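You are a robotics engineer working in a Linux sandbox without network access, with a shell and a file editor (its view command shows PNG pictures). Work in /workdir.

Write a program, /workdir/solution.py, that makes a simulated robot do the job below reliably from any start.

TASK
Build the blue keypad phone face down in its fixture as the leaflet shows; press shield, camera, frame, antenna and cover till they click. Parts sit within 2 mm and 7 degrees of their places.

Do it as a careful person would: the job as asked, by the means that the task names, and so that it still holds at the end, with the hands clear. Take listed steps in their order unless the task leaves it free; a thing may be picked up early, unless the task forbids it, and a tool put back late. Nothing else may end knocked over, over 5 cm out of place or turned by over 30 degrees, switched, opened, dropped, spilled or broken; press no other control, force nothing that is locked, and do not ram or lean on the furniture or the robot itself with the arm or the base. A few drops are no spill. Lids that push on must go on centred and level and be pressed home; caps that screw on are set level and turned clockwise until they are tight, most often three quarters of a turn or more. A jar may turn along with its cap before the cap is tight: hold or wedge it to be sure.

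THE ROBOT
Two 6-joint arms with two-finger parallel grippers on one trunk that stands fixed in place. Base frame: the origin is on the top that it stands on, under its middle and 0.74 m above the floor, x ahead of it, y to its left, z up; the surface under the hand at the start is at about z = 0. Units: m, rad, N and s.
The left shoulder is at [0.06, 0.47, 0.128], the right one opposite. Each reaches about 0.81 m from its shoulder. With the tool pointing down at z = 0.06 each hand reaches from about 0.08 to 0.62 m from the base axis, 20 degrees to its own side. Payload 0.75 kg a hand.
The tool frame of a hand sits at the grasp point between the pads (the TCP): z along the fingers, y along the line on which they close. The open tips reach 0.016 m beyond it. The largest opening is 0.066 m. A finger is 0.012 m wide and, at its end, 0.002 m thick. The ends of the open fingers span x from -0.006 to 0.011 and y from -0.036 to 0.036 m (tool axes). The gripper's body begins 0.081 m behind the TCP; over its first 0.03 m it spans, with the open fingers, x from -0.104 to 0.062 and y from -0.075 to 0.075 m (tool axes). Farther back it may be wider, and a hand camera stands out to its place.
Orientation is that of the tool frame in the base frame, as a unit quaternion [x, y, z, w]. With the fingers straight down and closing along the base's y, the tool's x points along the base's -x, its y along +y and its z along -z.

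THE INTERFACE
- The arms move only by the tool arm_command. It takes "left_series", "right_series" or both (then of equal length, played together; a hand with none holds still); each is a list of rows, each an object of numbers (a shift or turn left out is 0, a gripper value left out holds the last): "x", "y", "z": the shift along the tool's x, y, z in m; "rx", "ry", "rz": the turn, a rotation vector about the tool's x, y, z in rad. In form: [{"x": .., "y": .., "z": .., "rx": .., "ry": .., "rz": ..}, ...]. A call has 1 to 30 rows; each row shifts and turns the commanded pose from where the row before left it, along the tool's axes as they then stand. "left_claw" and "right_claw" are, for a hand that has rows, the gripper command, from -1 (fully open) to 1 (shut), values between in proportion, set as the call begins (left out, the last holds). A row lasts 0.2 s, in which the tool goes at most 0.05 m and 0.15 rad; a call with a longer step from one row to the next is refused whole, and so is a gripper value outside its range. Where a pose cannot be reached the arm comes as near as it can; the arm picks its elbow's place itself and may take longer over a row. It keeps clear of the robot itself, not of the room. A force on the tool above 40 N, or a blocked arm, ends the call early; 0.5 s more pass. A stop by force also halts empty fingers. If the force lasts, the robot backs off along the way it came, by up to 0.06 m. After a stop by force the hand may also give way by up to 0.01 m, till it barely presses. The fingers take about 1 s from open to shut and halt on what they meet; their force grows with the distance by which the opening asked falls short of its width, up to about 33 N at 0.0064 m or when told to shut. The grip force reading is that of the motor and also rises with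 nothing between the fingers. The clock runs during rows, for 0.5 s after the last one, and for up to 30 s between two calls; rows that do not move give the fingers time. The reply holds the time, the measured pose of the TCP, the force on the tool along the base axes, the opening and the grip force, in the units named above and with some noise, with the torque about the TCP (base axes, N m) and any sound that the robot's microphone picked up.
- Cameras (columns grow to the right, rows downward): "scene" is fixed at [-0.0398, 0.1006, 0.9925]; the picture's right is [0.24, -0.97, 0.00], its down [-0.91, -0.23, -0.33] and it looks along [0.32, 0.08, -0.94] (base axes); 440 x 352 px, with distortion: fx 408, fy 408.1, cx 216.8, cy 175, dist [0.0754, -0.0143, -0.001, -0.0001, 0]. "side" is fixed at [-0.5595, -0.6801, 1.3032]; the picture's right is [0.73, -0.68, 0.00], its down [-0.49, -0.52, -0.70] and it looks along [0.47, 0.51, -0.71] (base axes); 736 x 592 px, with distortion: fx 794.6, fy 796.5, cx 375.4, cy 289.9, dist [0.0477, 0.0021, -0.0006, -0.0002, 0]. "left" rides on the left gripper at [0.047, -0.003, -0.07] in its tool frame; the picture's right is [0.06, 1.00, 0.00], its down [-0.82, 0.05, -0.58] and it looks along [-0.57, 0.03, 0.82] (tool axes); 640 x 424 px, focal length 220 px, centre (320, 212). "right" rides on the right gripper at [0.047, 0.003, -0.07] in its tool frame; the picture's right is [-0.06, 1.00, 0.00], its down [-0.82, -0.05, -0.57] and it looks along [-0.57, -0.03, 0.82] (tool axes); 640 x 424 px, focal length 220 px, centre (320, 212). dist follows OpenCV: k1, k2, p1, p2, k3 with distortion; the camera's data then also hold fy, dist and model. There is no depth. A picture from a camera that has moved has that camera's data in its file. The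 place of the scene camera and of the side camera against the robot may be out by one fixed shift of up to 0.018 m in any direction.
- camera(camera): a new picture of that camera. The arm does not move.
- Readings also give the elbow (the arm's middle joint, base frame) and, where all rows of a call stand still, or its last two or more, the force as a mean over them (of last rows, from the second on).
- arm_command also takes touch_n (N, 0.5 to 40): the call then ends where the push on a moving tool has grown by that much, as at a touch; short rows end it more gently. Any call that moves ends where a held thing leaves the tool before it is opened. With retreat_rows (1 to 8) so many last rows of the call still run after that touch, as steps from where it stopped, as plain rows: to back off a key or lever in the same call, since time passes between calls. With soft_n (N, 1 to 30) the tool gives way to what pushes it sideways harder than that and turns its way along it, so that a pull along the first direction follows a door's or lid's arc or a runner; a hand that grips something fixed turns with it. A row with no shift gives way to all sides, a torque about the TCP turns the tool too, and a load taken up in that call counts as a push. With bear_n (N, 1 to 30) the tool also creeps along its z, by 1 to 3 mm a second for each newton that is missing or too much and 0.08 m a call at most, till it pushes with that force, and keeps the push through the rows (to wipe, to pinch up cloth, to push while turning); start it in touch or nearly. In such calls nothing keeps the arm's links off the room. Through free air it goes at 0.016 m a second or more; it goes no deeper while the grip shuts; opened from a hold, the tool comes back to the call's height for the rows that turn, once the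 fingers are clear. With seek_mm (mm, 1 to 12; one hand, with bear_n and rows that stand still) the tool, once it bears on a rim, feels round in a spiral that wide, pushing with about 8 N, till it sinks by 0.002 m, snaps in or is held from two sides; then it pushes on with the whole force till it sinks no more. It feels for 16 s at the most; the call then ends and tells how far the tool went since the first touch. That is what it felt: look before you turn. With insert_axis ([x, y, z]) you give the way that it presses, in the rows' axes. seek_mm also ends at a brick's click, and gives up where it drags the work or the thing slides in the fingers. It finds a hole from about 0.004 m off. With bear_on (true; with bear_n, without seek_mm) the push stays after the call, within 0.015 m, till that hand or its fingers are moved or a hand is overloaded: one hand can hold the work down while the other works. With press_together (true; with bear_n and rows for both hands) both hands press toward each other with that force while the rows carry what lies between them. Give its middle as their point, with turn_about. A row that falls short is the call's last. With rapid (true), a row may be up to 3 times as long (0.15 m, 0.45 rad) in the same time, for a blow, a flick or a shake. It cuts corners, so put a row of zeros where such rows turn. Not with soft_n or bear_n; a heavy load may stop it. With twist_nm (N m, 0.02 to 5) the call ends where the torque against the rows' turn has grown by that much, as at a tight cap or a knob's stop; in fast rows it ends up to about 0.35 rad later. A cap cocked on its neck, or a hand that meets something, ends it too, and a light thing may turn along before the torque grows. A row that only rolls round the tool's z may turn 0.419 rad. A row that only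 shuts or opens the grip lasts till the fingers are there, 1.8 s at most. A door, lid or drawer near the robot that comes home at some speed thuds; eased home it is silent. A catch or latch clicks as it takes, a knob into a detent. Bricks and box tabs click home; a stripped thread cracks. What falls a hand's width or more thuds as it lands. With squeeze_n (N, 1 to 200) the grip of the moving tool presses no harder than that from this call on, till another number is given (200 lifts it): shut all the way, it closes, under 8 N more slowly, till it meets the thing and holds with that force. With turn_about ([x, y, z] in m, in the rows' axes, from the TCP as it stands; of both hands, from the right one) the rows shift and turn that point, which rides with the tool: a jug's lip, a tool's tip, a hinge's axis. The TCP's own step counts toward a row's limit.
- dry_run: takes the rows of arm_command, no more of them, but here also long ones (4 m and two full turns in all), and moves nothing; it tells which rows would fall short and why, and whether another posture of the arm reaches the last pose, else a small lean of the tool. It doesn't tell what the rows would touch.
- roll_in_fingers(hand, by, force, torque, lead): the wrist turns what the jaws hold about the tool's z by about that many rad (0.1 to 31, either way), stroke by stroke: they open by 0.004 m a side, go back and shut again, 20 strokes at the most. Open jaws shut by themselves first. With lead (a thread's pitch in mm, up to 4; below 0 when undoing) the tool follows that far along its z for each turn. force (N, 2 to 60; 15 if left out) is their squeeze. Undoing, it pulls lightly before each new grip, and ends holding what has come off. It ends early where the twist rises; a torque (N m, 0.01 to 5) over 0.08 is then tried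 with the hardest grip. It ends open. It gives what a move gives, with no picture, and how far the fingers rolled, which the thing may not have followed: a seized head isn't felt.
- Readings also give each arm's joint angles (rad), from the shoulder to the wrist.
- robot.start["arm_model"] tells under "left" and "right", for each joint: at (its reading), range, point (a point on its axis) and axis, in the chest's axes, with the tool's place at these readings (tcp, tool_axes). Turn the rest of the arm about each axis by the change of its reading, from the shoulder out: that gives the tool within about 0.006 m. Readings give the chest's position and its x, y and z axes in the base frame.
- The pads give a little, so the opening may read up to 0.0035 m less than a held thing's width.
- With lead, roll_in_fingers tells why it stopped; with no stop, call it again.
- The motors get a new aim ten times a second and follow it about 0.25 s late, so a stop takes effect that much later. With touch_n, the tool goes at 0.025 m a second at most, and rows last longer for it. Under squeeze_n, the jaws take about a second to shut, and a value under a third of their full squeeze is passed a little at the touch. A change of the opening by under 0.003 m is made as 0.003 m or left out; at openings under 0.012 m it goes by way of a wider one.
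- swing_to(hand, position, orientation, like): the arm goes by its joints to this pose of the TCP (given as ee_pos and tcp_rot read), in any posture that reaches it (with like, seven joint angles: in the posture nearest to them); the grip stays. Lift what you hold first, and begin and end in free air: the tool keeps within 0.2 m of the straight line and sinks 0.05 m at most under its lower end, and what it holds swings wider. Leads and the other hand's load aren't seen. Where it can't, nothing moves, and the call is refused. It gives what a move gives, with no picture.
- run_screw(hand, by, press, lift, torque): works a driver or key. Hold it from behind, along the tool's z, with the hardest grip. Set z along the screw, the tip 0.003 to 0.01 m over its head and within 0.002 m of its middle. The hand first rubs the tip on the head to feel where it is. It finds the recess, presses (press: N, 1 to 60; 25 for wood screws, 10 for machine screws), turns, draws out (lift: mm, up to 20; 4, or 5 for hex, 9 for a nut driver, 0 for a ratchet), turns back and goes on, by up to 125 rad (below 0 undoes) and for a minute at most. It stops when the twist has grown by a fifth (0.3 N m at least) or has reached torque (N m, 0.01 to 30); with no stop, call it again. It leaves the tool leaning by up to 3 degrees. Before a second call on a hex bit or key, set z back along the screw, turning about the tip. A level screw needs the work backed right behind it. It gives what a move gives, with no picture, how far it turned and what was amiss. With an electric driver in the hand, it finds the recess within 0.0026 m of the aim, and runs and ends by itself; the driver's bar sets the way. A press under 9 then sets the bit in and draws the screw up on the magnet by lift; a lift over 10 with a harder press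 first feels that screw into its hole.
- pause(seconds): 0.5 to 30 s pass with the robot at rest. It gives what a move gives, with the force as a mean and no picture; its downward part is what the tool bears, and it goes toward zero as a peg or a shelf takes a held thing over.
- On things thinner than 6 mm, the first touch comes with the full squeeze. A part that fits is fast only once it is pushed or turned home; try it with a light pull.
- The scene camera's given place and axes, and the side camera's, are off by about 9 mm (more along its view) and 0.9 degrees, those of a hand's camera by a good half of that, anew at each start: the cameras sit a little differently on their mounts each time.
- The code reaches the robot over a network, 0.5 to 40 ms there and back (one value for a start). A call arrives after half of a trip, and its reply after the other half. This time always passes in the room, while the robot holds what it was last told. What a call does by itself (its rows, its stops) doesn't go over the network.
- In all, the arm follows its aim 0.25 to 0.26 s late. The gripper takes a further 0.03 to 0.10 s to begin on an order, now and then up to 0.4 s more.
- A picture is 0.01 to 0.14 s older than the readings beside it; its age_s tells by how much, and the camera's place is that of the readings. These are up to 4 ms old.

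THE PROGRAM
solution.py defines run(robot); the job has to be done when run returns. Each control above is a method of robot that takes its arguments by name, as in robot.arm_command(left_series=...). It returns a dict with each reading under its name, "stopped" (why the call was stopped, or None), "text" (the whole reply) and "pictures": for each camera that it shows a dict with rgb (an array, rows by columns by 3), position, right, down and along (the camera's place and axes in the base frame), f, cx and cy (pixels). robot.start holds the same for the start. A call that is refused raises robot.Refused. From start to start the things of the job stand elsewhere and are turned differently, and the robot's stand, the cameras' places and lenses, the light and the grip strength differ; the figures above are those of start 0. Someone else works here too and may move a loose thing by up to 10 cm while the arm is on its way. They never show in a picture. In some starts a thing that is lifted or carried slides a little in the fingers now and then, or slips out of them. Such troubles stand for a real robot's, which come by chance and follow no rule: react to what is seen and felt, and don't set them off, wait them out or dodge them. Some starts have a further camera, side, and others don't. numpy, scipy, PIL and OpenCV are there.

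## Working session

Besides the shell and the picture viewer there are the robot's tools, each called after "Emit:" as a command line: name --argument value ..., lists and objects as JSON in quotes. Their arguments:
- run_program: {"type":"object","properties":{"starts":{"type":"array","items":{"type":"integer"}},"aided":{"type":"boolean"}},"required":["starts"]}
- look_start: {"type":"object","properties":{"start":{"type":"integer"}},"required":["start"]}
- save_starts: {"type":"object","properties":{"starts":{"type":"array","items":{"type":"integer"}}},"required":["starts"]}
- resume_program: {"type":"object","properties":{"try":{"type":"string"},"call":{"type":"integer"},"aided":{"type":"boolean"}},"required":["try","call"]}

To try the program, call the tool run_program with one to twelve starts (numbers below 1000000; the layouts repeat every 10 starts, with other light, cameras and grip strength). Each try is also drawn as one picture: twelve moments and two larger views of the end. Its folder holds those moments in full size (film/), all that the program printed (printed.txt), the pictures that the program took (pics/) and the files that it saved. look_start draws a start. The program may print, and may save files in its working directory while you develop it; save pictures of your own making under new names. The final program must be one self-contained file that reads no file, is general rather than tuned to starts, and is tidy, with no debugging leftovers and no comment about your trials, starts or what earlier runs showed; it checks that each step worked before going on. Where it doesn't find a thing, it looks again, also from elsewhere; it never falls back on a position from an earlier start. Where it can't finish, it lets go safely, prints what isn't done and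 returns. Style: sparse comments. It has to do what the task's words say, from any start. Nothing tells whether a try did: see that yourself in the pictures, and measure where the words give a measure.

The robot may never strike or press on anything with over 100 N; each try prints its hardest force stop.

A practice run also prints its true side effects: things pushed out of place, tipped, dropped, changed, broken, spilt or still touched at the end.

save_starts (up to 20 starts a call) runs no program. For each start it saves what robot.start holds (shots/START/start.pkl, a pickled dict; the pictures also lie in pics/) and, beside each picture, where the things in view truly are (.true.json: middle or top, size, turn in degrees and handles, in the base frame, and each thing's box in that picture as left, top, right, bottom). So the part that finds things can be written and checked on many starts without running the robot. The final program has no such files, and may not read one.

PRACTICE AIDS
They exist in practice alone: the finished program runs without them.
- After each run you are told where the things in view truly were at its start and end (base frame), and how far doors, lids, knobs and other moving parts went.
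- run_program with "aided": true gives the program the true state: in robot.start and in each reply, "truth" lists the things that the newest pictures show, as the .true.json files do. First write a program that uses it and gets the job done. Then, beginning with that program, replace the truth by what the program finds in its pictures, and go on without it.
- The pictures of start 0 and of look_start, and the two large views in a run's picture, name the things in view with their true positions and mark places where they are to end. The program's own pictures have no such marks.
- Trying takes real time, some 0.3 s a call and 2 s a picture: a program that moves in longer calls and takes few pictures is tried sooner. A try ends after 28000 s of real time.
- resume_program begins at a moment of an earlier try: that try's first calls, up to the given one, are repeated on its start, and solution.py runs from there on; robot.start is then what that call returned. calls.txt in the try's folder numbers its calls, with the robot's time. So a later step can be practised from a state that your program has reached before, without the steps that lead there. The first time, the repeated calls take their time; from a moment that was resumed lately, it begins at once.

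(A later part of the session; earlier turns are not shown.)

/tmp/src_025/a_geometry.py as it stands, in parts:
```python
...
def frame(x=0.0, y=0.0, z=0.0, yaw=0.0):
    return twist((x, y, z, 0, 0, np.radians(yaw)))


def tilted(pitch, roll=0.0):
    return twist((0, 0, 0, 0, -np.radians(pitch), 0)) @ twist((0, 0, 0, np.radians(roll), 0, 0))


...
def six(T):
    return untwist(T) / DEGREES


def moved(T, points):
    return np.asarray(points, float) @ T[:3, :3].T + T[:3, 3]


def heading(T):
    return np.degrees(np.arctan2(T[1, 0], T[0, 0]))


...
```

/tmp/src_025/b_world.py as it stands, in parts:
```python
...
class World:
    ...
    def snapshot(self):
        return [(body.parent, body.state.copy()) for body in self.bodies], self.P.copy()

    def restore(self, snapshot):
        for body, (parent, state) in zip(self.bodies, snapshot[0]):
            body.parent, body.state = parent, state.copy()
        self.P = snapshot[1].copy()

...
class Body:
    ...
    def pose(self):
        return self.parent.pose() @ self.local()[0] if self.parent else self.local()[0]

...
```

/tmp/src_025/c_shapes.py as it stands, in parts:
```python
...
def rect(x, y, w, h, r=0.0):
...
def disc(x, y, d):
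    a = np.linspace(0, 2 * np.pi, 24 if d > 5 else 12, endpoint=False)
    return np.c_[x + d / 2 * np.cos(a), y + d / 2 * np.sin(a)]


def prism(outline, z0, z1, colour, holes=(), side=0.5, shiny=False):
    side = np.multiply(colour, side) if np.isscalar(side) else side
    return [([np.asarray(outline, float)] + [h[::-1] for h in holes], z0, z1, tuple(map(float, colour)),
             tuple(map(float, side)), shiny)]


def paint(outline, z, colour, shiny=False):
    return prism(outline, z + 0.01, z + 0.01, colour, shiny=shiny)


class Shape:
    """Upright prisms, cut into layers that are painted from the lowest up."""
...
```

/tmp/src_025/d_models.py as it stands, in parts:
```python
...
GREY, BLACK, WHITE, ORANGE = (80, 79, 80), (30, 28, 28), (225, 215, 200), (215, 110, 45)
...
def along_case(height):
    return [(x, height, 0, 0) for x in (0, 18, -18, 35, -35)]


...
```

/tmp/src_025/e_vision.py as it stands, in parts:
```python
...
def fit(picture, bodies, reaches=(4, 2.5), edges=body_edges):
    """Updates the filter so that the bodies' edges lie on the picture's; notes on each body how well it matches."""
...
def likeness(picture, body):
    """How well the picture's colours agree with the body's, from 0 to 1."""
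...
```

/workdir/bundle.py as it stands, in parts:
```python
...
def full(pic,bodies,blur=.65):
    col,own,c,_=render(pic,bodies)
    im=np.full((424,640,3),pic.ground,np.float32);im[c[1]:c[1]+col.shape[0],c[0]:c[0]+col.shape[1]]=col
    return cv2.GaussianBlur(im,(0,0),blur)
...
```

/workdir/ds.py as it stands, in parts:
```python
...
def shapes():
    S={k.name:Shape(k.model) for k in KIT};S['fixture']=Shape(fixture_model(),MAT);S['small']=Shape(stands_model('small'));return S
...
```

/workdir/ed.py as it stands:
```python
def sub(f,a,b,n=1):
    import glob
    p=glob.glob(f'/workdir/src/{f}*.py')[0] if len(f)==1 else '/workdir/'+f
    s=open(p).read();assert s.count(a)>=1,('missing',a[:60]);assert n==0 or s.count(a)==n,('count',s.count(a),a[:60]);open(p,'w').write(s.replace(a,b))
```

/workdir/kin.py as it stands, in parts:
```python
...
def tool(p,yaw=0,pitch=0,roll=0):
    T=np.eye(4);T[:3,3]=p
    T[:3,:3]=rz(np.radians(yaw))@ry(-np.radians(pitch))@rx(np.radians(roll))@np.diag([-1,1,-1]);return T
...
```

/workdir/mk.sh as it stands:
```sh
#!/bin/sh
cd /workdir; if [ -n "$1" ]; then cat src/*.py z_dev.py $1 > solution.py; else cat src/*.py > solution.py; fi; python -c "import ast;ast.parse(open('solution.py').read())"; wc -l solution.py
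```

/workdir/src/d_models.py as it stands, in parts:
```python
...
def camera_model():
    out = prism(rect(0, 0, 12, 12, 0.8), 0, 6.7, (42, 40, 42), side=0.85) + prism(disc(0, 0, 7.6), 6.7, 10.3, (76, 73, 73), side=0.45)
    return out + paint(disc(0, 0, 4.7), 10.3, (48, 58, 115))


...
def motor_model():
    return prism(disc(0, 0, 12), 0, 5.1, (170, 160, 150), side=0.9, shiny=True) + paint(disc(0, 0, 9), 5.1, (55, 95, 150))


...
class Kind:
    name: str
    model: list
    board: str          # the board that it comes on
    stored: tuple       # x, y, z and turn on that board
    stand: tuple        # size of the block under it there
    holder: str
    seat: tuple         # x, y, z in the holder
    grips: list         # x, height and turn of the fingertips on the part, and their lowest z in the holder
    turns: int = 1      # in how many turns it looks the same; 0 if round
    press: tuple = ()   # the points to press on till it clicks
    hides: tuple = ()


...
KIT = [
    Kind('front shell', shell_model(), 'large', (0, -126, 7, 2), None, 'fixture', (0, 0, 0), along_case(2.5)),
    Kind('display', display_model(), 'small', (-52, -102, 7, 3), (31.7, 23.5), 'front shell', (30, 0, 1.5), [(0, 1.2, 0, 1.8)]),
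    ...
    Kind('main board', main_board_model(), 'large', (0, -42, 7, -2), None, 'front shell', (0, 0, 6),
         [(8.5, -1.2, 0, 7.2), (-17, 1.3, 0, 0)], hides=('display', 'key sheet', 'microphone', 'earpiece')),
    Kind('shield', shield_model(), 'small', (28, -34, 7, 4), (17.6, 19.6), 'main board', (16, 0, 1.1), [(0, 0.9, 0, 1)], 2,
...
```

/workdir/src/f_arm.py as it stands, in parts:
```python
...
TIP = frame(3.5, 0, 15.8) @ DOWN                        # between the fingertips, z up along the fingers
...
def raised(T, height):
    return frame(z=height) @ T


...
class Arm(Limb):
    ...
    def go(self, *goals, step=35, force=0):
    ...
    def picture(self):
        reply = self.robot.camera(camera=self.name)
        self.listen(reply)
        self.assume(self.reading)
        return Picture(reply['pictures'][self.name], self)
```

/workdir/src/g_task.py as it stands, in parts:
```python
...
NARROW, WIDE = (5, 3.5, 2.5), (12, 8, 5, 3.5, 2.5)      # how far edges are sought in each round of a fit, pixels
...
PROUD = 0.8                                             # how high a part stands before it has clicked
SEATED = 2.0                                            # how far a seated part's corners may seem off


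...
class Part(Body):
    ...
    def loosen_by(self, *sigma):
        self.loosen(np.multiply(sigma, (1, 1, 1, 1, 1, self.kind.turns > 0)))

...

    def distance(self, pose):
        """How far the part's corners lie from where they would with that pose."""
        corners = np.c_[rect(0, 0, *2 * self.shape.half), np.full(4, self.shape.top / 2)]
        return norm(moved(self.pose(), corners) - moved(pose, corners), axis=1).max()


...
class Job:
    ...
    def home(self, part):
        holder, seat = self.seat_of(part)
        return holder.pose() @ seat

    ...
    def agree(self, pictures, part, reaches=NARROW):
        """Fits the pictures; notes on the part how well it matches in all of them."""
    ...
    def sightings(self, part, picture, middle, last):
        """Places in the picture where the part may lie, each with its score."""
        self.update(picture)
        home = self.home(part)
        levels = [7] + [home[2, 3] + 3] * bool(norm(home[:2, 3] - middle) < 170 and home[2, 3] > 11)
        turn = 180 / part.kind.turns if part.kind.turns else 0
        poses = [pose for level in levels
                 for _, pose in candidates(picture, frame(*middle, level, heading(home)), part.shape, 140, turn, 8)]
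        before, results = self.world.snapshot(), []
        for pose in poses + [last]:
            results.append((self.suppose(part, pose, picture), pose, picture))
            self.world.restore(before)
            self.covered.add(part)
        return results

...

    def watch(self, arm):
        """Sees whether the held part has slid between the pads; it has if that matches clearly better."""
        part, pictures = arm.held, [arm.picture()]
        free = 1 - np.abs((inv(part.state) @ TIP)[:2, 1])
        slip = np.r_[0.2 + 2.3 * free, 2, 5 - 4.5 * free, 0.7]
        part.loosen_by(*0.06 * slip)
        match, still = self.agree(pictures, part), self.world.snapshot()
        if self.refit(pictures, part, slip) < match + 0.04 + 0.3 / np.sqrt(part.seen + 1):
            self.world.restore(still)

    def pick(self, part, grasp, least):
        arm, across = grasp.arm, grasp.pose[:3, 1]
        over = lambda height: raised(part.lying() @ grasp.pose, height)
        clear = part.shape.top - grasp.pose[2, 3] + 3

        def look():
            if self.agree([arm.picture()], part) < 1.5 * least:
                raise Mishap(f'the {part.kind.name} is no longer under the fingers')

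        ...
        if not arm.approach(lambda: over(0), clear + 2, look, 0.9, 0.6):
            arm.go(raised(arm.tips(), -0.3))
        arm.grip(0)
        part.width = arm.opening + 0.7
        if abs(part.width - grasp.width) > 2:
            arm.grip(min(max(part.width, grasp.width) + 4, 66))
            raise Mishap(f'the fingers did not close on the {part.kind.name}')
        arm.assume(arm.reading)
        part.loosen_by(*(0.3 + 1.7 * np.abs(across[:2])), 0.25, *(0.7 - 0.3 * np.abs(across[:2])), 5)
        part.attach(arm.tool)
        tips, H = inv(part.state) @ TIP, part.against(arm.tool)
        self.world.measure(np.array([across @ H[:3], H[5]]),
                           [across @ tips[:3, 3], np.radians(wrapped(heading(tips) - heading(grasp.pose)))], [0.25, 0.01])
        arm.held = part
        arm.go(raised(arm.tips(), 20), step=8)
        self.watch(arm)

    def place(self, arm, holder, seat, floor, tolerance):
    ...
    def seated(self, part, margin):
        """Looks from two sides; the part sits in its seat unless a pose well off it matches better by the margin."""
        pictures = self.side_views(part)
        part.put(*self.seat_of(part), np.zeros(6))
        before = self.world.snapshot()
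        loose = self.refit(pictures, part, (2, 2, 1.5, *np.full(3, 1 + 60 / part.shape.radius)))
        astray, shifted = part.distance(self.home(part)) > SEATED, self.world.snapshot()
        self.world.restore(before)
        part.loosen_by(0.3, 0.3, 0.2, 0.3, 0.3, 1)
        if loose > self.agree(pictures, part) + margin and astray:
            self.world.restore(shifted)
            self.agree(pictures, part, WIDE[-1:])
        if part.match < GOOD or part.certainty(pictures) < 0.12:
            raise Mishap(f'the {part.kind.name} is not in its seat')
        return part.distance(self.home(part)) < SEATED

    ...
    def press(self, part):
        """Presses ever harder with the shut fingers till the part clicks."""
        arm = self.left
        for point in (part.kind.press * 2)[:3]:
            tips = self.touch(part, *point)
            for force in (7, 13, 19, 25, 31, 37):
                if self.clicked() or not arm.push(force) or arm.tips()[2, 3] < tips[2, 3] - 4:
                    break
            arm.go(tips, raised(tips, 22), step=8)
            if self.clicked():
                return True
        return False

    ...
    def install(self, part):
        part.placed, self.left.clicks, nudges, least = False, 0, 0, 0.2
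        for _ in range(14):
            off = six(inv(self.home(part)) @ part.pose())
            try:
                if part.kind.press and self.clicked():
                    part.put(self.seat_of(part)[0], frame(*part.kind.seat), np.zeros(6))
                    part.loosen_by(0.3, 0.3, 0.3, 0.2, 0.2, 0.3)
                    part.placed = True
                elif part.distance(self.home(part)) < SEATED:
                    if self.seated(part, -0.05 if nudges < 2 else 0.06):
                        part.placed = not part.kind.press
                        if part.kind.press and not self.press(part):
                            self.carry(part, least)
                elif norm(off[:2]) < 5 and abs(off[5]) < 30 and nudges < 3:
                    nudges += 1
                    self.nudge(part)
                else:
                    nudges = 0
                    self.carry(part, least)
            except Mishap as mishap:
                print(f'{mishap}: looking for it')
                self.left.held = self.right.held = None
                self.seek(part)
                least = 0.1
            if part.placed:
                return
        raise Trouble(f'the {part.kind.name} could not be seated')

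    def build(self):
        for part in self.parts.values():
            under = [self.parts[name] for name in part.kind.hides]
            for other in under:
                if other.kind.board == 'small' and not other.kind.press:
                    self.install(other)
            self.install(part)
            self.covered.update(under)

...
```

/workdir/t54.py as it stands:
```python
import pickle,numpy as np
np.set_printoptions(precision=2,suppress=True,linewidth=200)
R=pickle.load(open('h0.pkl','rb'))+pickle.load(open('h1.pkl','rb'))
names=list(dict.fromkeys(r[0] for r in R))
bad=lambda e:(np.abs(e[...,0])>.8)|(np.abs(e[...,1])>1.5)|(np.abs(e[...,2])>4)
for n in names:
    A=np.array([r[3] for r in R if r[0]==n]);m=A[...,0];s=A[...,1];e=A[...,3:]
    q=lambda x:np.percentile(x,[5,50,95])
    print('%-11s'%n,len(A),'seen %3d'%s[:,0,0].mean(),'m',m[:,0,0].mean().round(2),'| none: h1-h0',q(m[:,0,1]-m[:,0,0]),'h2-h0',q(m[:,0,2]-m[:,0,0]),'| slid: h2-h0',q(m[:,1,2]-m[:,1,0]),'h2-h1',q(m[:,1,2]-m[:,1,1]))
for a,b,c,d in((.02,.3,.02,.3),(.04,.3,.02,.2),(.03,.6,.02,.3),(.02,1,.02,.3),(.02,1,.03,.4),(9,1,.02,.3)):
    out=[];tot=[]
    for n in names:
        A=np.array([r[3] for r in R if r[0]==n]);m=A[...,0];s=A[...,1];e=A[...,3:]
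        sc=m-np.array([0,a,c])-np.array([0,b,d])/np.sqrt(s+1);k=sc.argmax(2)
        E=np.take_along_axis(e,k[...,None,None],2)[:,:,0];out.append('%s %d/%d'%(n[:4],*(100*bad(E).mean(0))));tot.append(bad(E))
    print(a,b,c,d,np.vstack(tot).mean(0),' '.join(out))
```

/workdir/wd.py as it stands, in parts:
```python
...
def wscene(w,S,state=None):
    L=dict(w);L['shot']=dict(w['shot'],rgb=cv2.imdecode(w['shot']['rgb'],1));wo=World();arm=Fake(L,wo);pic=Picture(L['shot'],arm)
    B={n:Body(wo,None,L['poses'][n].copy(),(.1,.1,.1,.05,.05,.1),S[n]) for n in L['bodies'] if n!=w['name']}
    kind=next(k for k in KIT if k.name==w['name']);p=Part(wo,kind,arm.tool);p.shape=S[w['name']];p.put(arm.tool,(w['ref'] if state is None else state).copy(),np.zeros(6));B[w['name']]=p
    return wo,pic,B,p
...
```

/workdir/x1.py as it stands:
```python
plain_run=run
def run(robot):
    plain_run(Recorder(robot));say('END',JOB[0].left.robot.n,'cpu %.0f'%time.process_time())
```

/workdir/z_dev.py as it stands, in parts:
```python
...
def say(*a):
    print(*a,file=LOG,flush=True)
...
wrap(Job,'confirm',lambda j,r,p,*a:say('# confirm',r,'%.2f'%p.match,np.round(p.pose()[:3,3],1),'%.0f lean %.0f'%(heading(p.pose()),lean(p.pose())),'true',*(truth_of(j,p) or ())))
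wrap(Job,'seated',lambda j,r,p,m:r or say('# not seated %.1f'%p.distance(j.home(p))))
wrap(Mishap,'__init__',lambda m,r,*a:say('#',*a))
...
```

```bash
cd /workdir; cat > t53.py <<'E'
from wd import *
S=shapes()
S['motor']=Shape(prism(disc(0,0,12),0,5.1,(170,160,150),side=.6,shiny=True)+paint(disc(0,0,9),5.1,(55,95,150)))
S['camera']=Shape(prism(rect(0,0,12,12,.8),0,6.7,(30,29,30),side=(60,56,52),shiny=True)+prism(disc(0,0,7.6),6.7,10.3,(55,53,53),side=.55,shiny=True)+paint(disc(0,0,4.7),10.3,(48,58,115)))
def hyp(w,ref,delta):
    tips=inv(TIP)@ref;c=moved(tips,(0,0,S[w['name']].top/2))
    D=frame(*c)@frame(delta[0],0,delta[1])@tilted(delta[2])@inv(frame(*c))
    wo,pic,B,p=wscene(w,S,TIP@D@tips);bodies=list(B.values());out=[]
    free=1-np.abs((inv(p.state)@TIP)[:2,1]);before=wo.snapshot()
    for sink,x,z,t in((0,.05,.1,.1),(0,1.5,1.5,2.5),(2.8,.2,1,2)):
        wo.restore(before);p.state=inv(p.parent.pose())@raised(p.pose(),-sink)
        p.loosen_by(*(.1+x*free),z,*(.1+t*(1-free)),.2);fit(pic,bodies,NARROW)
        e=inv(TIP)@p.state@inv(tips)
        out.append((p.match,p.seen,likeness(pic,p),*(moved(e,c)-c)[[0,2]],-six(e)[4]))
    return out
rng=np.random.default_rng(0);R=[];g=0
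for i,w in enumerate(W):
    g+=w['k']==0
    if g%2!=int(sys.argv[1]) or w['run']=='025_start13' or (w['run']=='025_start6' and w['name']=='camera' and w['n']>400): continue
    if w['k']==0:
        wo,pic,B,p=wscene(w,S);free=1-np.abs((inv(p.state)@TIP)[:2,1]);p.loosen_by(*(.25+.6*free),.3,.5,.5,.6);fit(pic,list(B.values()),NARROW);ref=p.state.copy();continue
    if w['k']>2: continue
    R.append((w['name'],w['run'],w['n'],np.array([hyp(w,ref,d) for d in((0,0,0),(0,rng.uniform(2,3.5),rng.uniform(-3,3)))])))
pickle.dump(R,open('/workdir/h%s.pkl'%sys.argv[1],'wb'))
E
(RP=1 OMP_NUM_THREADS=1 python -W ignore t53.py 0 > /tmp/o1 2>&1 &) ; time RP=2 OMP_NUM_THREADS=1 python -W ignore t53.py 1; sleep 30; cat /tmp/o1; ls -la h?.pkl; python t54.py
```

```text
-rw-r--r-- 1 agent agent 61754 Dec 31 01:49 h0.pkl
-rw-r--r-- 1 agent agent 62752 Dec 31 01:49 h1.pkl
display     18 seen 275 m 0.7 | none: h1-h0 [-0.03 -0.01  0.01] h2-h0 [-0.01 -0.    0.01] | slid: h2-h0 [0.01 0.09 0.21] h2-h1 [-0.01  0.01  0.09]
key sheet   30 seen 428 m 0.79 | none: h1-h0 [-0.03 -0.    0.03] h2-h0 [-0.02 -0.    0.01] | slid: h2-h0 [0.   0.08 0.26] h2-h1 [-0.02 -0.    0.02]
microphone  28 seen  32 m 0.57 | none: h1-h0 [-0.04  0.01  0.04] h2-h0 [-0.15  0.    0.04] | slid: h2-h0 [0.15 0.34 0.53] h2-h1 [-0.04  0.01  0.07]
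main board  18 seen 555 m 0.67 | none: h1-h0 [-0.01 -0.    0.01] h2-h0 [-0.01 -0.    0.01] | slid: h2-h0 [0.17 0.23 0.28] h2-h1 [-0.01  0.01  0.23]
shield      30 seen 114 m 0.73 | none: h1-h0 [-0.01  0.    0.03] h2-h0 [-0.02  0.01  0.04] | slid: h2-h0 [0.02 0.31 0.42] h2-h1 [-0.02  0.01  0.09]
camera      36 seen  50 m 0.53 | none: h1-h0 [-0.02 -0.    0.03] h2-h0 [-0.07  0.01  0.02] | slid: h2-h0 [0.08 0.2  0.44] h2-h1 [-0.03  0.01  0.09]
torch       32 seen  36 m 0.71 | none: h1-h0 [-0.04 -0.    0.03] h2-h0 [-0.03  0.    0.03] | slid: h2-h0 [0.1  0.37 0.6 ] h2-h1 [-0.02  0.    0.04]
motor       28 seen  35 m 0.72 | none: h1-h0 [-0.02  0.    0.02] h2-h0 [-0.03 -0.    0.03] | slid: h2-h0 [0.05 0.32 0.48] h2-h1 [-0.04 -0.01  0.04]
ringer      18 seen  90 m 0.7 | none: h1-h0 [-0.01 -0.    0.02] h2-h0 [-0.01  0.    0.02] | slid: h2-h0 [0.01 0.14 0.36] h2-h1 [-0.02  0.01  0.02]
battery     31 seen 198 m 0.77 | none: h1-h0 [-0.03 -0.01  0.03] h2-h0 [-0.04 -0.    0.03] | slid: h2-h0 [0.12 0.22 0.35] h2-h1 [-0.02  0.    0.11]
back cover  16 seen 331 m 0.77 | none: h1-h0 [-0.01 -0.    0.01] h2-h0 [-0.2   0.    0.01] | slid: h2-h0 [0.18 0.34 0.48] h2-h1 [0.   0.16 0.28]
inner frame 20 seen 1186 m 0.63 | none: h1-h0 [-0. -0.  0.] h2-h0 [-0.01  0.    0.  ] | slid: h2-h0 [0.08 0.27 0.39] h2-h1 [-0.    0.    0.38]
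antenna     24 seen 196 m 0.63 | none: h1-h0 [-0.01 -0.    0.01] h2-h0 [-0.01  0.    0.01] | slid: h2-h0 [0.01 0.12 0.19] h2-h1 [-0.01  0.    0.01]
front shell 18 seen 823 m 0.53 | none: h1-h0 [-0.01 -0.    0.02] h2-h0 [-0.01 -0.    0.01] | slid: h2-h0 [0.07 0.15 0.26] h2-h1 [-0.01  0.01  0.18]
earpiece    18 seen  30 m 0.76 | none: h1-h0 [-0.02 -0.    0.02] h2-h0 [-0.06 -0.    0.03] | slid: h2-h0 [0.31 0.5  0.63] h2-h1 [-0.02  0.    0.07]
0.02 0.3 0.02 0.3 [0.  0.2] disp 0/27 key  0/23 micr 0/21 main 0/0 shie 0/23 came 0/27 torc 0/25 moto 0/64 ring 0/16 batt 0/0 back 0/0 inne 0/5 ante 0/20 fron 0/0 earp 0/22
0.04 0.3 0.02 0.2 [0.  0.1] disp 0/27 key  0/20 micr 0/10 main 0/0 shie 0/13 came 0/8 torc 0/3 moto 3/14 ring 0/16 batt 0/0 back 0/0 inne 0/5 ante 0/20 fron 0/0 earp 0/0
0.03 0.6 0.02 0.3 [0.  0.1] disp 0/27 key  0/26 micr 0/3 main 0/0 shie 0/20 came 0/8 torc 0/3 moto 0/10 ring 0/16 batt 0/0 back 0/0 inne 0/5 ante 0/20 fron 0/0 earp 0/0
0.02 1 0.02 0.3 [0.   0.09] disp 0/27 key  0/26 micr 0/0 main 0/0 shie 0/20 came 0/5 torc 0/3 moto 0/10 ring 0/16 batt 0/0 back 0/0 inne 0/5 ante 0/20 fron 0/0 earp 0/0
0.02 1 0.03 0.4 [0.   0.12] disp 0/27 key  0/33 micr 0/3 main 0/0 shie 0/30 came 0/5 torc 0/6 moto 0/10 ring 0/22 batt 0/0 back 0/0 inne 0/5 ante 0/29 fron 0/0 earp 0/0
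9 1 0.02 0.3 [0.   0.09] disp 0/27 key  0/26 micr 0/0 main 0/0 shie 0/20 came 0/5 torc 0/3 moto 0/10 ring 0/16 batt 0/0 back 0/0 inne 0/5 ante 0/20 fron 0/0 earp 0/0
real	2m13.966s
user	2m11.327s
sys	0m0.415s
```

```bash
cd /workdir; python - <<'E'
from ed import sub
sub('d',"""    out = prism(rect(0, 0, 12, 12, 0.8), 0, 6.7, (42, 40, 42), side=0.85) + prism(disc(0, 0, 7.6), 6.7, 10.3, (76, 73, 73), side=0.45)
    return out + paint""","""    out = prism(rect(0, 0, 12, 12, 0.8), 0, 6.7, BLACK, side=(60, 56, 52), shiny=True)
    out += prism(disc(0, 0, 7.6), 6.7, 10.3, (55, 53, 53), side=0.55, shiny=True)
    return out + paint""")
sub('d',"(170, 160, 150), side=0.9, shiny=True) + paint(disc(0, 0, 9)","STEEL, side=0.6, shiny=True) + paint(disc(0, 0, 9)")
sub('d',"""    hides: tuple = ()
""","""    hides: tuple = ()   # the parts that it covers for good
    play: float = 0     # how far it may be jogged in its seat while it takes other parts
    centred: tuple = () # a point that has to lie exactly, for the next parts to pass over it
""")
sub('d',"'fixture', (0, 0, 0), along_case(2.5)),","'fixture', (0, 0, 0), along_case(2.5), play=0.1),")
sub('d',"hides=('display', 'key sheet', 'microphone', 'earpiece')),","hides=('display', 'key sheet', 'microphone', 'earpiece'),\n         play=0.6, centred=(49, 0, 0)),")
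sub('g',"""    def distance(self, pose):
        \"\"\"How far the part's corners lie from where they would with that pose.\"\"\"
        corners = np.c_[rect(0, 0, *2 * self.shape.half), np.full(4, self.shape.top / 2)]
        return norm(moved(self.pose(), corners) - moved(pose, corners), axis=1).max()
""","""    def lies_at(self, pose):
        off, point = inv(pose) @ self.pose(), self.kind.centred
        corners = np.c_[rect(0, 0, *2 * self.shape.half), np.full(4, self.shape.top / 2)]
        if point and np.abs(moved(off, point) - point)[:2].max() > CENTRED:
            return False
        return norm(moved(off, corners) - corners, axis=1).max() < SEATED
""")
sub('g',"""SEATED = 2.0                                            # how far a seated part's corners may seem off
""","""SEATED, CENTRED = 2.0, 0.7                              # how far a seated part's corners and centred point may seem off
""")
sub('g',"astray, shifted = part.distance(self.home(part)) > SEATED, self.world.snapshot()","astray, shifted = not part.lies_at(self.home(part)), self.world.snapshot()")
sub('g',"return part.distance(self.home(part)) < SEATED","return part.lies_at(self.home(part))")
sub('g',"elif part.distance(self.home(part)) < SEATED:","elif part.lies_at(self.home(part)):")
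sub('g',"abs(off[5]) < 30 and nudges < 3:","abs(off[5]) < 30 and nudges < 3 and not part.kind.centred:")
sub('g',"if other.kind.board == 'small' and not other.kind.press:","if not other.kind.press:")
sub('g',"""            off = six(inv(self.home(part)) @ part.pose())
            try:""","""            off = six(inv(self.home(part)) @ part.pose())
            if part.kind.holder in self.parts:
                holder = self.parts[part.kind.holder]
                holder.loosen_by(*holder.kind.play * np.array([1, 1, 0, 0, 0, 0.7]))
            try:""")
sub('g',"for force in (7, 13, 19, 25, 31, 37):","for force in (8, 14, 20, 26, 32):")
sub('g',"frame(*middle, level, heading(home)), part.shape","frame(*middle, level, heading(last)), part.shape")
s=open('src/g_task.py').read()
a=s.index("    def watch(self, arm):");b=s.index("    def pick(self")
s=s[:a]+'''    def watch(self, arm):
        """Sees whether the held part has sunk or shifted between the pads; it has if that matches clearly better."""
        part, pictures = arm.held, [arm.picture()]
        free = 1 - np.abs((inv(part.state) @ TIP)[:2, 1])
        before, results = self.world.snapshot(), []
        for sunk, along, up, tilt, margin in ((0, 0.05, 0.1, 0.1, 0), (2.8, 0.2, 1, 2, 0.25), (0, 1.5, 1.5, 2.5, 1)):
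            self.world.restore(before)
            part.state = inv(arm.tool.pose()) @ raised(part.pose(), -sunk)
            part.loosen_by(*0.05 + along * free, up, *0.1 + tilt * (1 - free), 0.1)
            match = self.agree(pictures, part, WIDE if margin == 1 else NARROW)
            results.append((match - margin * (0.03 + 1 / np.sqrt(part.seen + 1)), self.world.snapshot()))
        self.world.restore(max(results, key=lambda result: result[0])[1])

'''+s[b:]
open('src/g_task.py','w').write(s)
sub('g',"part.loosen_by(*(0.3 + 1.7 * np.abs(across[:2])), 0.25,","part.loosen_by(*(0.7 + 1.3 * np.abs(across[:2])), 0.25,")
sub('g',"""        arm.held = part
        arm.go(raised(arm.tips(), 20), step=8)
        self.watch(arm)
""","""        arm.held = part
        self.agree([arm.picture()], part)
        arm.go(raised(arm.tips(), 20), step=8)
""")
sub('z_dev.py',"r or say('# not seated %.1f'%p.distance(j.home(p))))","r or say('# not seated',np.round(six(inv(j.home(p))@p.pose()),1)))")
E
./mk.sh x1.py; rm -rf /tmp/src_026; cp -r src /tmp/src_026; cp z_dev.py /tmp/z_dev_026.py
```

```text
1505 solution.py
```

Emit:
run_program --starts '[10,13,5,14]' --aided true

```text
start 10: the program ran to its end; ended at 954 s after 672 calls; force stops 0; side effects: none; picture: runs/026_start10/film.png
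truly, at the start (base frame, m): front shell middle [0.216, 0.339, 0.018], turned -75.0 degrees; green main board middle [0.298, 0.358, 0.015], turned -79.0 degrees; display module middle [0.109, 0.008, 0.015], turned -88.0 degrees; key sheet middle [0.108, -0.084, 0.016], turned -94.0 degrees; earpiece middle [0.178, 0.021, 0.015], turned -91.0 degrees; microphone middle [0.177, -0.023, 0.015], turned -91.0 degrees; ringer speaker middle [0.238, 0.016, 0.016], turned -91.0 degrees; vibration motor middle [0.237, -0.04, 0.016], turned -91.0 degrees; torch lamp middle [0.236, -0.09, 0.016], turned -91.0 degrees; white battery middle [0.306, -0.073, 0.016], turned -88.0 degrees; shield can middle [0.176, -0.073, 0.015], turned -87.0 degrees; camera module middle [0.175, -0.121, 0.018], turned -91.0 degrees; inner frame middle [0.38, 0.377, 0.011], turned -76.0 degrees; antenna block middle [0.308, 0.015, 0.016], turned -94.0 degrees; back cover middle [0.462, 0.396, 0.011], turned -78.0 degrees; parts board middle [0.211, -0.045, 0.007], turned -91.0 degrees
truly, at the end (base frame, m): front shell middle [0.31, 0.17, 0.013], turned -90.0 degrees; green main board middle [0.31, 0.17, 0.016], turned -90.0 degrees; display module middle [0.31, 0.141, 0.012], turned -90.0 degrees; key sheet middle [0.31, 0.196, 0.011], turned -90.0 degrees; earpiece middle [0.31, 0.111, 0.012], turned -91.0 degrees; microphone middle [0.309, 0.23, 0.012], turned -90.0 degrees; ringer speaker middle [0.297, 0.142, 0.023], turned -90.0 degrees; vibration motor middle [0.324, 0.141, 0.023], turned -91.0 degrees; torch lamp middle [0.326, 0.113, 0.023], turned -90.0 degrees; white battery middle [0.309, 0.187, 0.023], turned -90.0 degrees; shield can middle [0.31, 0.154, 0.017], turned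 -90.0 degrees; camera module middle [0.31, 0.121, 0.021], turned -90.0 degrees; inner frame middle [0.31, 0.17, 0.018], turned -90.0 degrees; antenna block middle [0.31, 0.227, 0.023], turned -90.0 degrees; back cover middle [0.31, 0.17, 0.025], turned -90.0 degrees; brown mailer left wall top middle [0.308, -0.387, 0.002], turned to 0.0 degrees (shut 90.0, open 0.0)
truly, parts that move: brown mailer left wall top turns from 90 (shut) to 0 (open) degrees: 0 at the start, 0 to 0 on the way, 0 at the end
The phone is built.

start 13: the program ran to its end; ended at 914 s after 660 calls; force stops 0; side effects: none; picture: runs/026_start13/film.png
truly, at the start (base frame, m): front shell middle [0.22, 0.403, 0.018], turned -103.0 degrees; green main board middle [0.301, 0.381, 0.015], turned -107.0 degrees; display module middle [0.231, 0.047, 0.015], turned -113.0 degrees; key sheet middle [0.19, -0.036, 0.016], turned -119.0 degrees; earpiece middle [0.298, 0.029, 0.015], turned -116.0 degrees; microphone middle [0.279, -0.01, 0.015], turned -116.0 degrees; ringer speaker middle [0.35, 0.0, 0.016], turned -116.0 degrees; vibration motor middle [0.326, -0.051, 0.016], turned -116.0 degrees; torch lamp middle [0.304, -0.096, 0.016], turned -116.0 degrees; white battery middle [0.375, -0.11, 0.016], turned -113.0 degrees; shield can middle [0.257, -0.055, 0.015], turned -112.0 degrees; camera module middle [0.236, -0.098, 0.018], turned -116.0 degrees; inner frame middle [0.382, 0.359, 0.011], turned -104.0 degrees; antenna block middle [0.413, -0.031, 0.016], turned -119.0 degrees; back cover middle [0.463, 0.337, 0.011], turned -106.0 degrees; parts board middle [0.3, -0.045, 0.007], turned -116.0 degrees
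truly, at the end (base frame, m): front shell middle [0.31, 0.17, 0.013], turned -90.0 degrees; green main board middle [0.31, 0.17, 0.016], turned -90.0 degrees; display module middle [0.31, 0.14, 0.012], turned -90.0 degrees; key sheet middle [0.31, 0.196, 0.011], turned -90.0 degrees; earpiece middle [0.31, 0.111, 0.012], turned -90.0 degrees; microphone middle [0.31, 0.23, 0.012], turned -91.0 degrees; ringer speaker middle [0.297, 0.142, 0.023], turned -78.0 degrees; vibration motor middle [0.324, 0.141, 0.023], turned -89.0 degrees; torch lamp middle [0.326, 0.112, 0.023], turned -90.0 degrees; white battery middle [0.31, 0.187, 0.023], turned -90.0 degrees; shield can middle [0.31, 0.154, 0.017], turned -90.0 degrees; camera module middle [0.31, 0.121, 0.021], turned -90.0 degrees; inner frame middle [0.31, 0.17, 0.018], turned -90.0 degrees; antenna block middle [0.31, 0.227, 0.023], turned -90.0 degrees; back cover middle [0.31, 0.17, 0.025], turned -90.0 degrees; brown mailer left wall top middle [0.308, -0.387, 0.002], turned to 0.0 degrees (shut 90.0, open 0.0)
truly, parts that move: brown mailer left wall top turns from 90 (shut) to 0 (open) degrees: 0 at the start, 0 to 0 on the way, 0 at the end
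The phone is built.

start 5: the program ran to its end; ended at 274 s after 171 calls; force stops 0; side effects: none; picture: runs/026_start5/film.png
truly, at the start (base frame, m): front shell middle [0.222, 0.368, 0.018], turned -97.0 degrees; green main board middle [0.305, 0.355, 0.015], turned -101.0 degrees; display module middle [0.246, 0.024, 0.015], turned -90.0 degrees; key sheet middle [0.24, -0.068, 0.016], turned -96.0 degrees; earpiece middle [0.314, 0.034, 0.015], turned -93.0 degrees; microphone middle [0.312, -0.01, 0.015], turned -93.0 degrees; ringer speaker middle [0.374, 0.026, 0.016], turned -93.0 degrees; vibration motor middle [0.371, -0.03, 0.016], turned -93.0 degrees; torch lamp middle [0.368, -0.08, 0.016], turned -93.0 degrees; white battery middle [0.439, -0.066, 0.016], turned -90.0 degrees; shield can middle [0.309, -0.06, 0.015], turned -89.0 degrees; camera module middle [0.306, -0.108, 0.018], turned -93.0 degrees; inner frame middle [0.388, 0.342, 0.011], turned -98.0 degrees; antenna block middle [0.444, 0.022, 0.016], turned -96.0 degrees; back cover middle [0.471, 0.329, 0.011], turned -100.0 degrees; parts board middle [0.345, -0.034, 0.007], turned -93.0 degrees
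truly, at the end (base frame, m): front shell middle [0.31, 0.17, 0.013], turned -90.0 degrees; green main board middle [0.305, 0.355, 0.015], turned -101.0 degrees; display module middle [0.309, 0.14, 0.012], turned -90.0 degrees; key sheet middle [0.31, 0.196, 0.011], turned -89.0 degrees; earpiece middle [0.314, 0.034, 0.015], turned -93.0 degrees; microphone middle [0.316, 0.024, 0.01], turned -54.0 degrees; ringer speaker middle [0.374, 0.026, 0.016], turned -93.0 degrees; vibration motor middle [0.371, -0.03, 0.016], turned -93.0 degrees; torch lamp middle [0.368, -0.08, 0.016], turned -93.0 degrees; white battery middle [0.439, -0.066, 0.016], turned -90.0 degrees; shield can middle [0.309, -0.06, 0.015], turned -89.0 degrees; camera module middle [0.306, -0.108, 0.018], turned -93.0 degrees; inner frame middle [0.388, 0.342, 0.011], turned -98.0 degrees; antenna block middle [0.444, 0.022, 0.016], turned -96.0 degrees; back cover middle [0.471, 0.329, 0.011], turned -100.0 degrees; brown mailer left wall top middle [0.308, -0.387, 0.002], turned to 0.0 degrees (shut 90.0, open 0.0)
truly, parts that move: brown mailer left wall top turns from 90 (shut) to 0 (open) degrees: 0 at the start, 0 to 0 on the way, 0 at the end
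the microphone slipped out of the fingers: looking for it
Stopped: the microphone was not found lying right way up.
Not fitted: microphone, earpiece, main board, shield, camera, inner frame, torch, motor, ringer, battery, antenna, back cover.

start 14: the program ran to its end; ended at 1188 s after 844 calls; force stops 0; side effects: none; picture: runs/026_start14/film.png
truly, at the start (base frame, m): front shell middle [0.231, 0.371, 0.018], turned -83.0 degrees; green main board middle [0.315, 0.379, 0.015], turned -87.0 degrees; display module middle [0.227, -0.057, 0.015], turned -82.0 degrees; key sheet middle [0.235, -0.149, 0.016], turned -88.0 degrees; earpiece middle [0.293, -0.037, 0.015], turned -85.0 degrees; microphone middle [0.297, -0.081, 0.015], turned -85.0 degrees; ringer speaker middle [0.353, -0.035, 0.016], turned -85.0 degrees; vibration motor middle [0.359, -0.091, 0.016], turned -85.0 degrees; torch lamp middle [0.363, -0.141, 0.016], turned -85.0 degrees; white battery middle [0.431, -0.117, 0.016], turned -82.0 degrees; shield can middle [0.302, -0.13, 0.015], turned -81.0 degrees; camera module middle [0.306, -0.178, 0.018], turned -85.0 degrees; inner frame middle [0.398, 0.387, 0.011], turned -84.0 degrees; antenna block middle [0.423, -0.029, 0.016], turned -88.0 degrees; back cover middle [0.482, 0.395, 0.011], turned -86.0 degrees; parts board middle [0.333, -0.099, 0.007], turned -85.0 degrees
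truly, at the end (base frame, m): front shell middle [0.31, 0.17, 0.013], turned -90.0 degrees; green main board middle [0.31, 0.17, 0.016], turned -90.0 degrees; display module middle [0.309, 0.141, 0.012], turned -90.0 degrees; key sheet middle [0.309, 0.197, 0.011], turned -90.0 degrees; earpiece middle [0.31, 0.112, 0.012], turned -90.0 degrees; microphone middle [0.309, 0.231, 0.012], turned -89.0 degrees; ringer speaker middle [0.297, 0.141, 0.023], turned -90.0 degrees; vibration motor middle [0.324, 0.141, 0.023], turned -90.0 degrees; torch lamp middle [0.325, 0.112, 0.023], turned -89.0 degrees; white battery middle [0.31, 0.187, 0.023], turned -90.0 degrees; shield can middle [0.31, 0.154, 0.017], turned -90.0 degrees; camera module middle [0.309, 0.121, 0.021], turned -90.0 degrees; inner frame middle [0.31, 0.17, 0.018], turned -90.0 degrees; antenna block middle [0.31, 0.227, 0.023], turned -90.0 degrees; back cover middle [0.31, 0.17, 0.025], turned -90.0 degrees; brown mailer left wall top middle [0.308, -0.387, 0.002], turned to 0.0 degrees (shut 90.0, open 0.0)
truly, parts that move: brown mailer left wall top turns from 90 (shut) to 0 (open) degrees: 0 at the start, 0 to 0 on the way, 0 at the end
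the shield slipped out of the fingers: looking for it
The phone is built.
```

```bash
cd /workdir; python -W ignore sm.py 026_start10 | cut -c1-250; python -W ignore sm.py 026_start5 'SEEK|##|!!|NUDG|SLID' | cut -c1-600;  python -W ignore sm.py 026_start1[34] 'SEEK|##|!!|NUDG|SLID' | cut -c1-700
```

```text
== 026_start10 The phone is built.
END 672 cpu 77
front  38 | PICK 1 m59,55,57 g[0.6 -2.3] | PLAC 1 m55,54 r[-0.4 0 0.5] F0 | SEAT  m68,68 [-0.1 0 0.2 -0.1 -0.1 -0.1] T[-3.1 1.1 0.1]
displa 62 | PICK 1 m54,55,51 g[0.6 -1.2] | PLAC 3 m66,63,64,64 r[-0.4 0.2 0.8] F-0 | SEAT  m80,76 [-0.2 -0.2 -0.1 -0.2 0.1 0.1] T[-3.0 1.6 0.6]
key sh 93 | PICK 2 m72,71,70,72 g[-0.7 -3.2] | PLAC 1 m83,82 r[-0.2 0.3 1.0] F-1 | SEAT  m88,88 [-0.2 0.2 0 -0.3 0.1 -0.5] T[-3.7 0.9 0.3]
microp 119 | PICK 2 m74,74,70,61 g[-1.2 -2.3] | PLAC 2 m66,62,59 r[0.1 0.1 1.9] F0 | SEAT  m64,67 [-0.1 0.2 0 0 0 -0.1] T[-4.0 1.3 0.7]
earpie 150 | PICK 5 m85,78,81,85,84,83,71 g[2.9 -2.2] | PLAC 1 m72,54 r[-0.2 -0.8 1.6] F-1 | SEAT  m64,60 [0.2 -0.1 0 0 0 -0.3] T[-3.3 1.2 0.6]
displa 189 | SEAT  m79,79 [0.1 0 -0.1 -0.2 0.1 -0.1] T[-3.6 1.1 0.7]
key sh 193 | SEAT  m89,89 [-0.1 0.1 0 -0.3 0.1 -0.4] T[-3.8 1.0 0.3]
microp 197 | SEAT  m67,67 [-0.1 0.1 0 0 0 -0.1] T[-4.0 1.2 0.7]
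earpie 201 | SEAT  m68,64 [0.3 -0.1 0 0 0 -0.3] T[-3.3 1.2 0.5]
main b 205 | PICK 1 m78,72,70 g[-8.9 0.8] | PLAC 2 m68,66,65 r[-0.6 -0.1 1.1] F-1 | SEAT  m70,70 [-0.2 -0.2 0.1 0.2 0 0.1] T[-3.2 0.8 -0.1]
shield 232 | PICK 3 m64,69,66,66,62 g[0.1 0.1] | PLAC 1 m75,71 r[-0.2 0.7 0.1] F-1 | SEAT  m83,84 [-0.1 -0.2 0.1 0 0.1 0.2] T[-3.1 1.1 0.8] | PRES 1 m69 20N
camera 272 | PICKr 2 m70,61,65,49 g[0.8 -3.6] | PLACr 1 m36,32 | PICK 4 m59,56,52,61,64,32 g[-0.4 -3.5] | PLAC 1 m52,33 r[-0.1 -0.3 1.0] F-1 | SEAT  m61,61 [0.1 -0.2 0.1 0 0 0.2] T[-3.3 0.4 0.7] | PRES 1 m26 14N
main b 338 | SEAT  m62,61 [-0.4 -0.4 0.2 0.1 0.1 0] T[-3.8 1.3 -0.3]
inner  343 | PICK 2 m69,68,68,69 g[-1.3 -2.4] | PLAC 3 m61,61,62,58 r[-0.2 -0.2 -0.8] F-1 | SEAT  m77,77 [0.2 -0.2 -0.3 0.1 0.1 0.1] T[-4.0 1.1 -1.0] | PRES 1 m63 20N
torch 386 | PICKr 4 m73,70,71,76,68,75 g[-0.1 -3.2] | PLACr 1 m51,68 | PICK 1 m79,73,63 g[0.1 -2.5] | PLAC 2 m68,69,71 r[0 -0.2 1.0] F-2 | SEAT  m78,81 [-0.2 -0.1 0 0 0 0.1] T[-2.8 0.8 -0.3]
motor 445 | PICK 2 m58,61,64,70 g[1.6 -2.4] | PLAC 2 m78,74,71 r[0 0.5 0.4] F-0 | SEAT  m83,83 [0.1 0.1 0 0 0 0] T[-3.1 1.1 -0.3]
ringer 475 | PICK 3 m80,74,70,74,69 g[-0.2 -2.0] | PLAC 1 m73,63 r[0.1 -0.3 0.6] F-1 | SEAT  m83,83 [-0.2 0.1 0.1 0 0 0] T[-3.6 0.7 -0.4]
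batter 506 | PICKr 2 m87,84,86,80 g[0.4 -1.9] | PLACr 1 m79,85 | PICK 1 m77,74,79 g[-0.2 -3.0] | PLAC 1 m78,73 r[-0.4 0.1 0.5] F-2 | SEAT  m87,87 [0.3 -0.2 -0.3 0 0.1 -0.1] T[-4.0 0.4 0]
antenn 552 | PICK 4 m68,64,60,61,63,58 g[-0.4 -3.1] | PLAC 1 m60,52 r[-0.1 0 0.7] F-2 | SEAT  m75,75 [-0.1 0.1 0.1 -0.1 0 -0.1] T[-3.4 0.5 -0.1] | PRES 1 m51 8N
torch 594 | SEAT  m81,79 [-0.3 0 0 0 0 0.2] T[-3.0 1.7 -0.2]
motor 599 | SEAT  m86,84 [0.1 -0.1 0 0 0 0] T[-3.0 1.1 -0.2]
ringer 603 | SEAT  m83,85 [-0.3 0.1 0 0 0 0] T[-3.7 1.6 -0.3]
batter 607 | SEAT  m88,87 [0.1 -0.2 -0.3 0.1 0 -0.1] T[-4.0 1.1 0]
back c 611 | PICK 4 m78,77,77,77,78,78 g[0.7 -2.6] | PLAC 1 m74,80 r[-0.2 -0.6 1.0] F-1 | SEAT  m64,74 [0 0.1 0.3 -0.2 0.4 0] T[-3.4 1.0 -0.8] | PRES 1+1 m75,52 26N
== 026_start5 Not fitted: microphone, earpiece, main board, shield, camera, inner frame, torch, motor, ringer, bat
END 171 cpu 42
key sh 91 | PICK 5 m83,77,75,75,74,75,73 g[0.9 -4.2] | PLAC 1 m81,80 SLID[0.8 0.1 -3.4 1.1 0] r[0.5 0.4 1.1] F0 | SEAT  m87,87 [-0.1 0.2 -0.1 -0.3 0.1 0.6] T[0.2 -2.1 0.1]
microp 127 | PICK 3 m70,68,71,65,56 g[-1.7 -2.5] | PLAC  m ##the microphone slipped out of the fingers | SEEK@145 0.08(369 0.08(316 0.11(313 0.08(429 0.08(368 0.07(369 0.08(369 0.07(320 0.07(365
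== 026_start13 The phone is built.
END 660 cpu 79
earpie 167 | PICK 2 m85,72,71,76 g[2.6 -2.4] | PLAC 1 m68,63 SLID[3.0 0.1 -3.3 -0.4 1.9] r[0.6 0.4 1.3] F-0 | SEAT  m70,70 [0.2 0.1 0 0 0 -0.1] T[0.6 -1.2 0.6]
== 026_start14 The phone is built.
END 844 cpu 94
shield 297 | PICKr 1 m63,65,67 g[0.7 -1.0] | PLACr 1 m75,70 | PICK 5 m74,65,62,69,69,66,66 g[0.5 -2.5] ##the shield slipped out of the fingers | SEEK@342 0.31(226 0.40(226 0.46(226 ##confirm True 0.76 [225.7 -56.4 12.8] -82 lean 0 true [229. -56. 13.] -82.0 0 | PICK 2 m70,67,71,69 g[1.3 -1.6] | PLAC 1 m74,71 r[0.2 -0.3 0] F-1 | SEAT  m88,86 [-0.3 0.1 0 0 0 -0.2] T[3.4 0.4 0.3] | PRES 1 m72 14N
```

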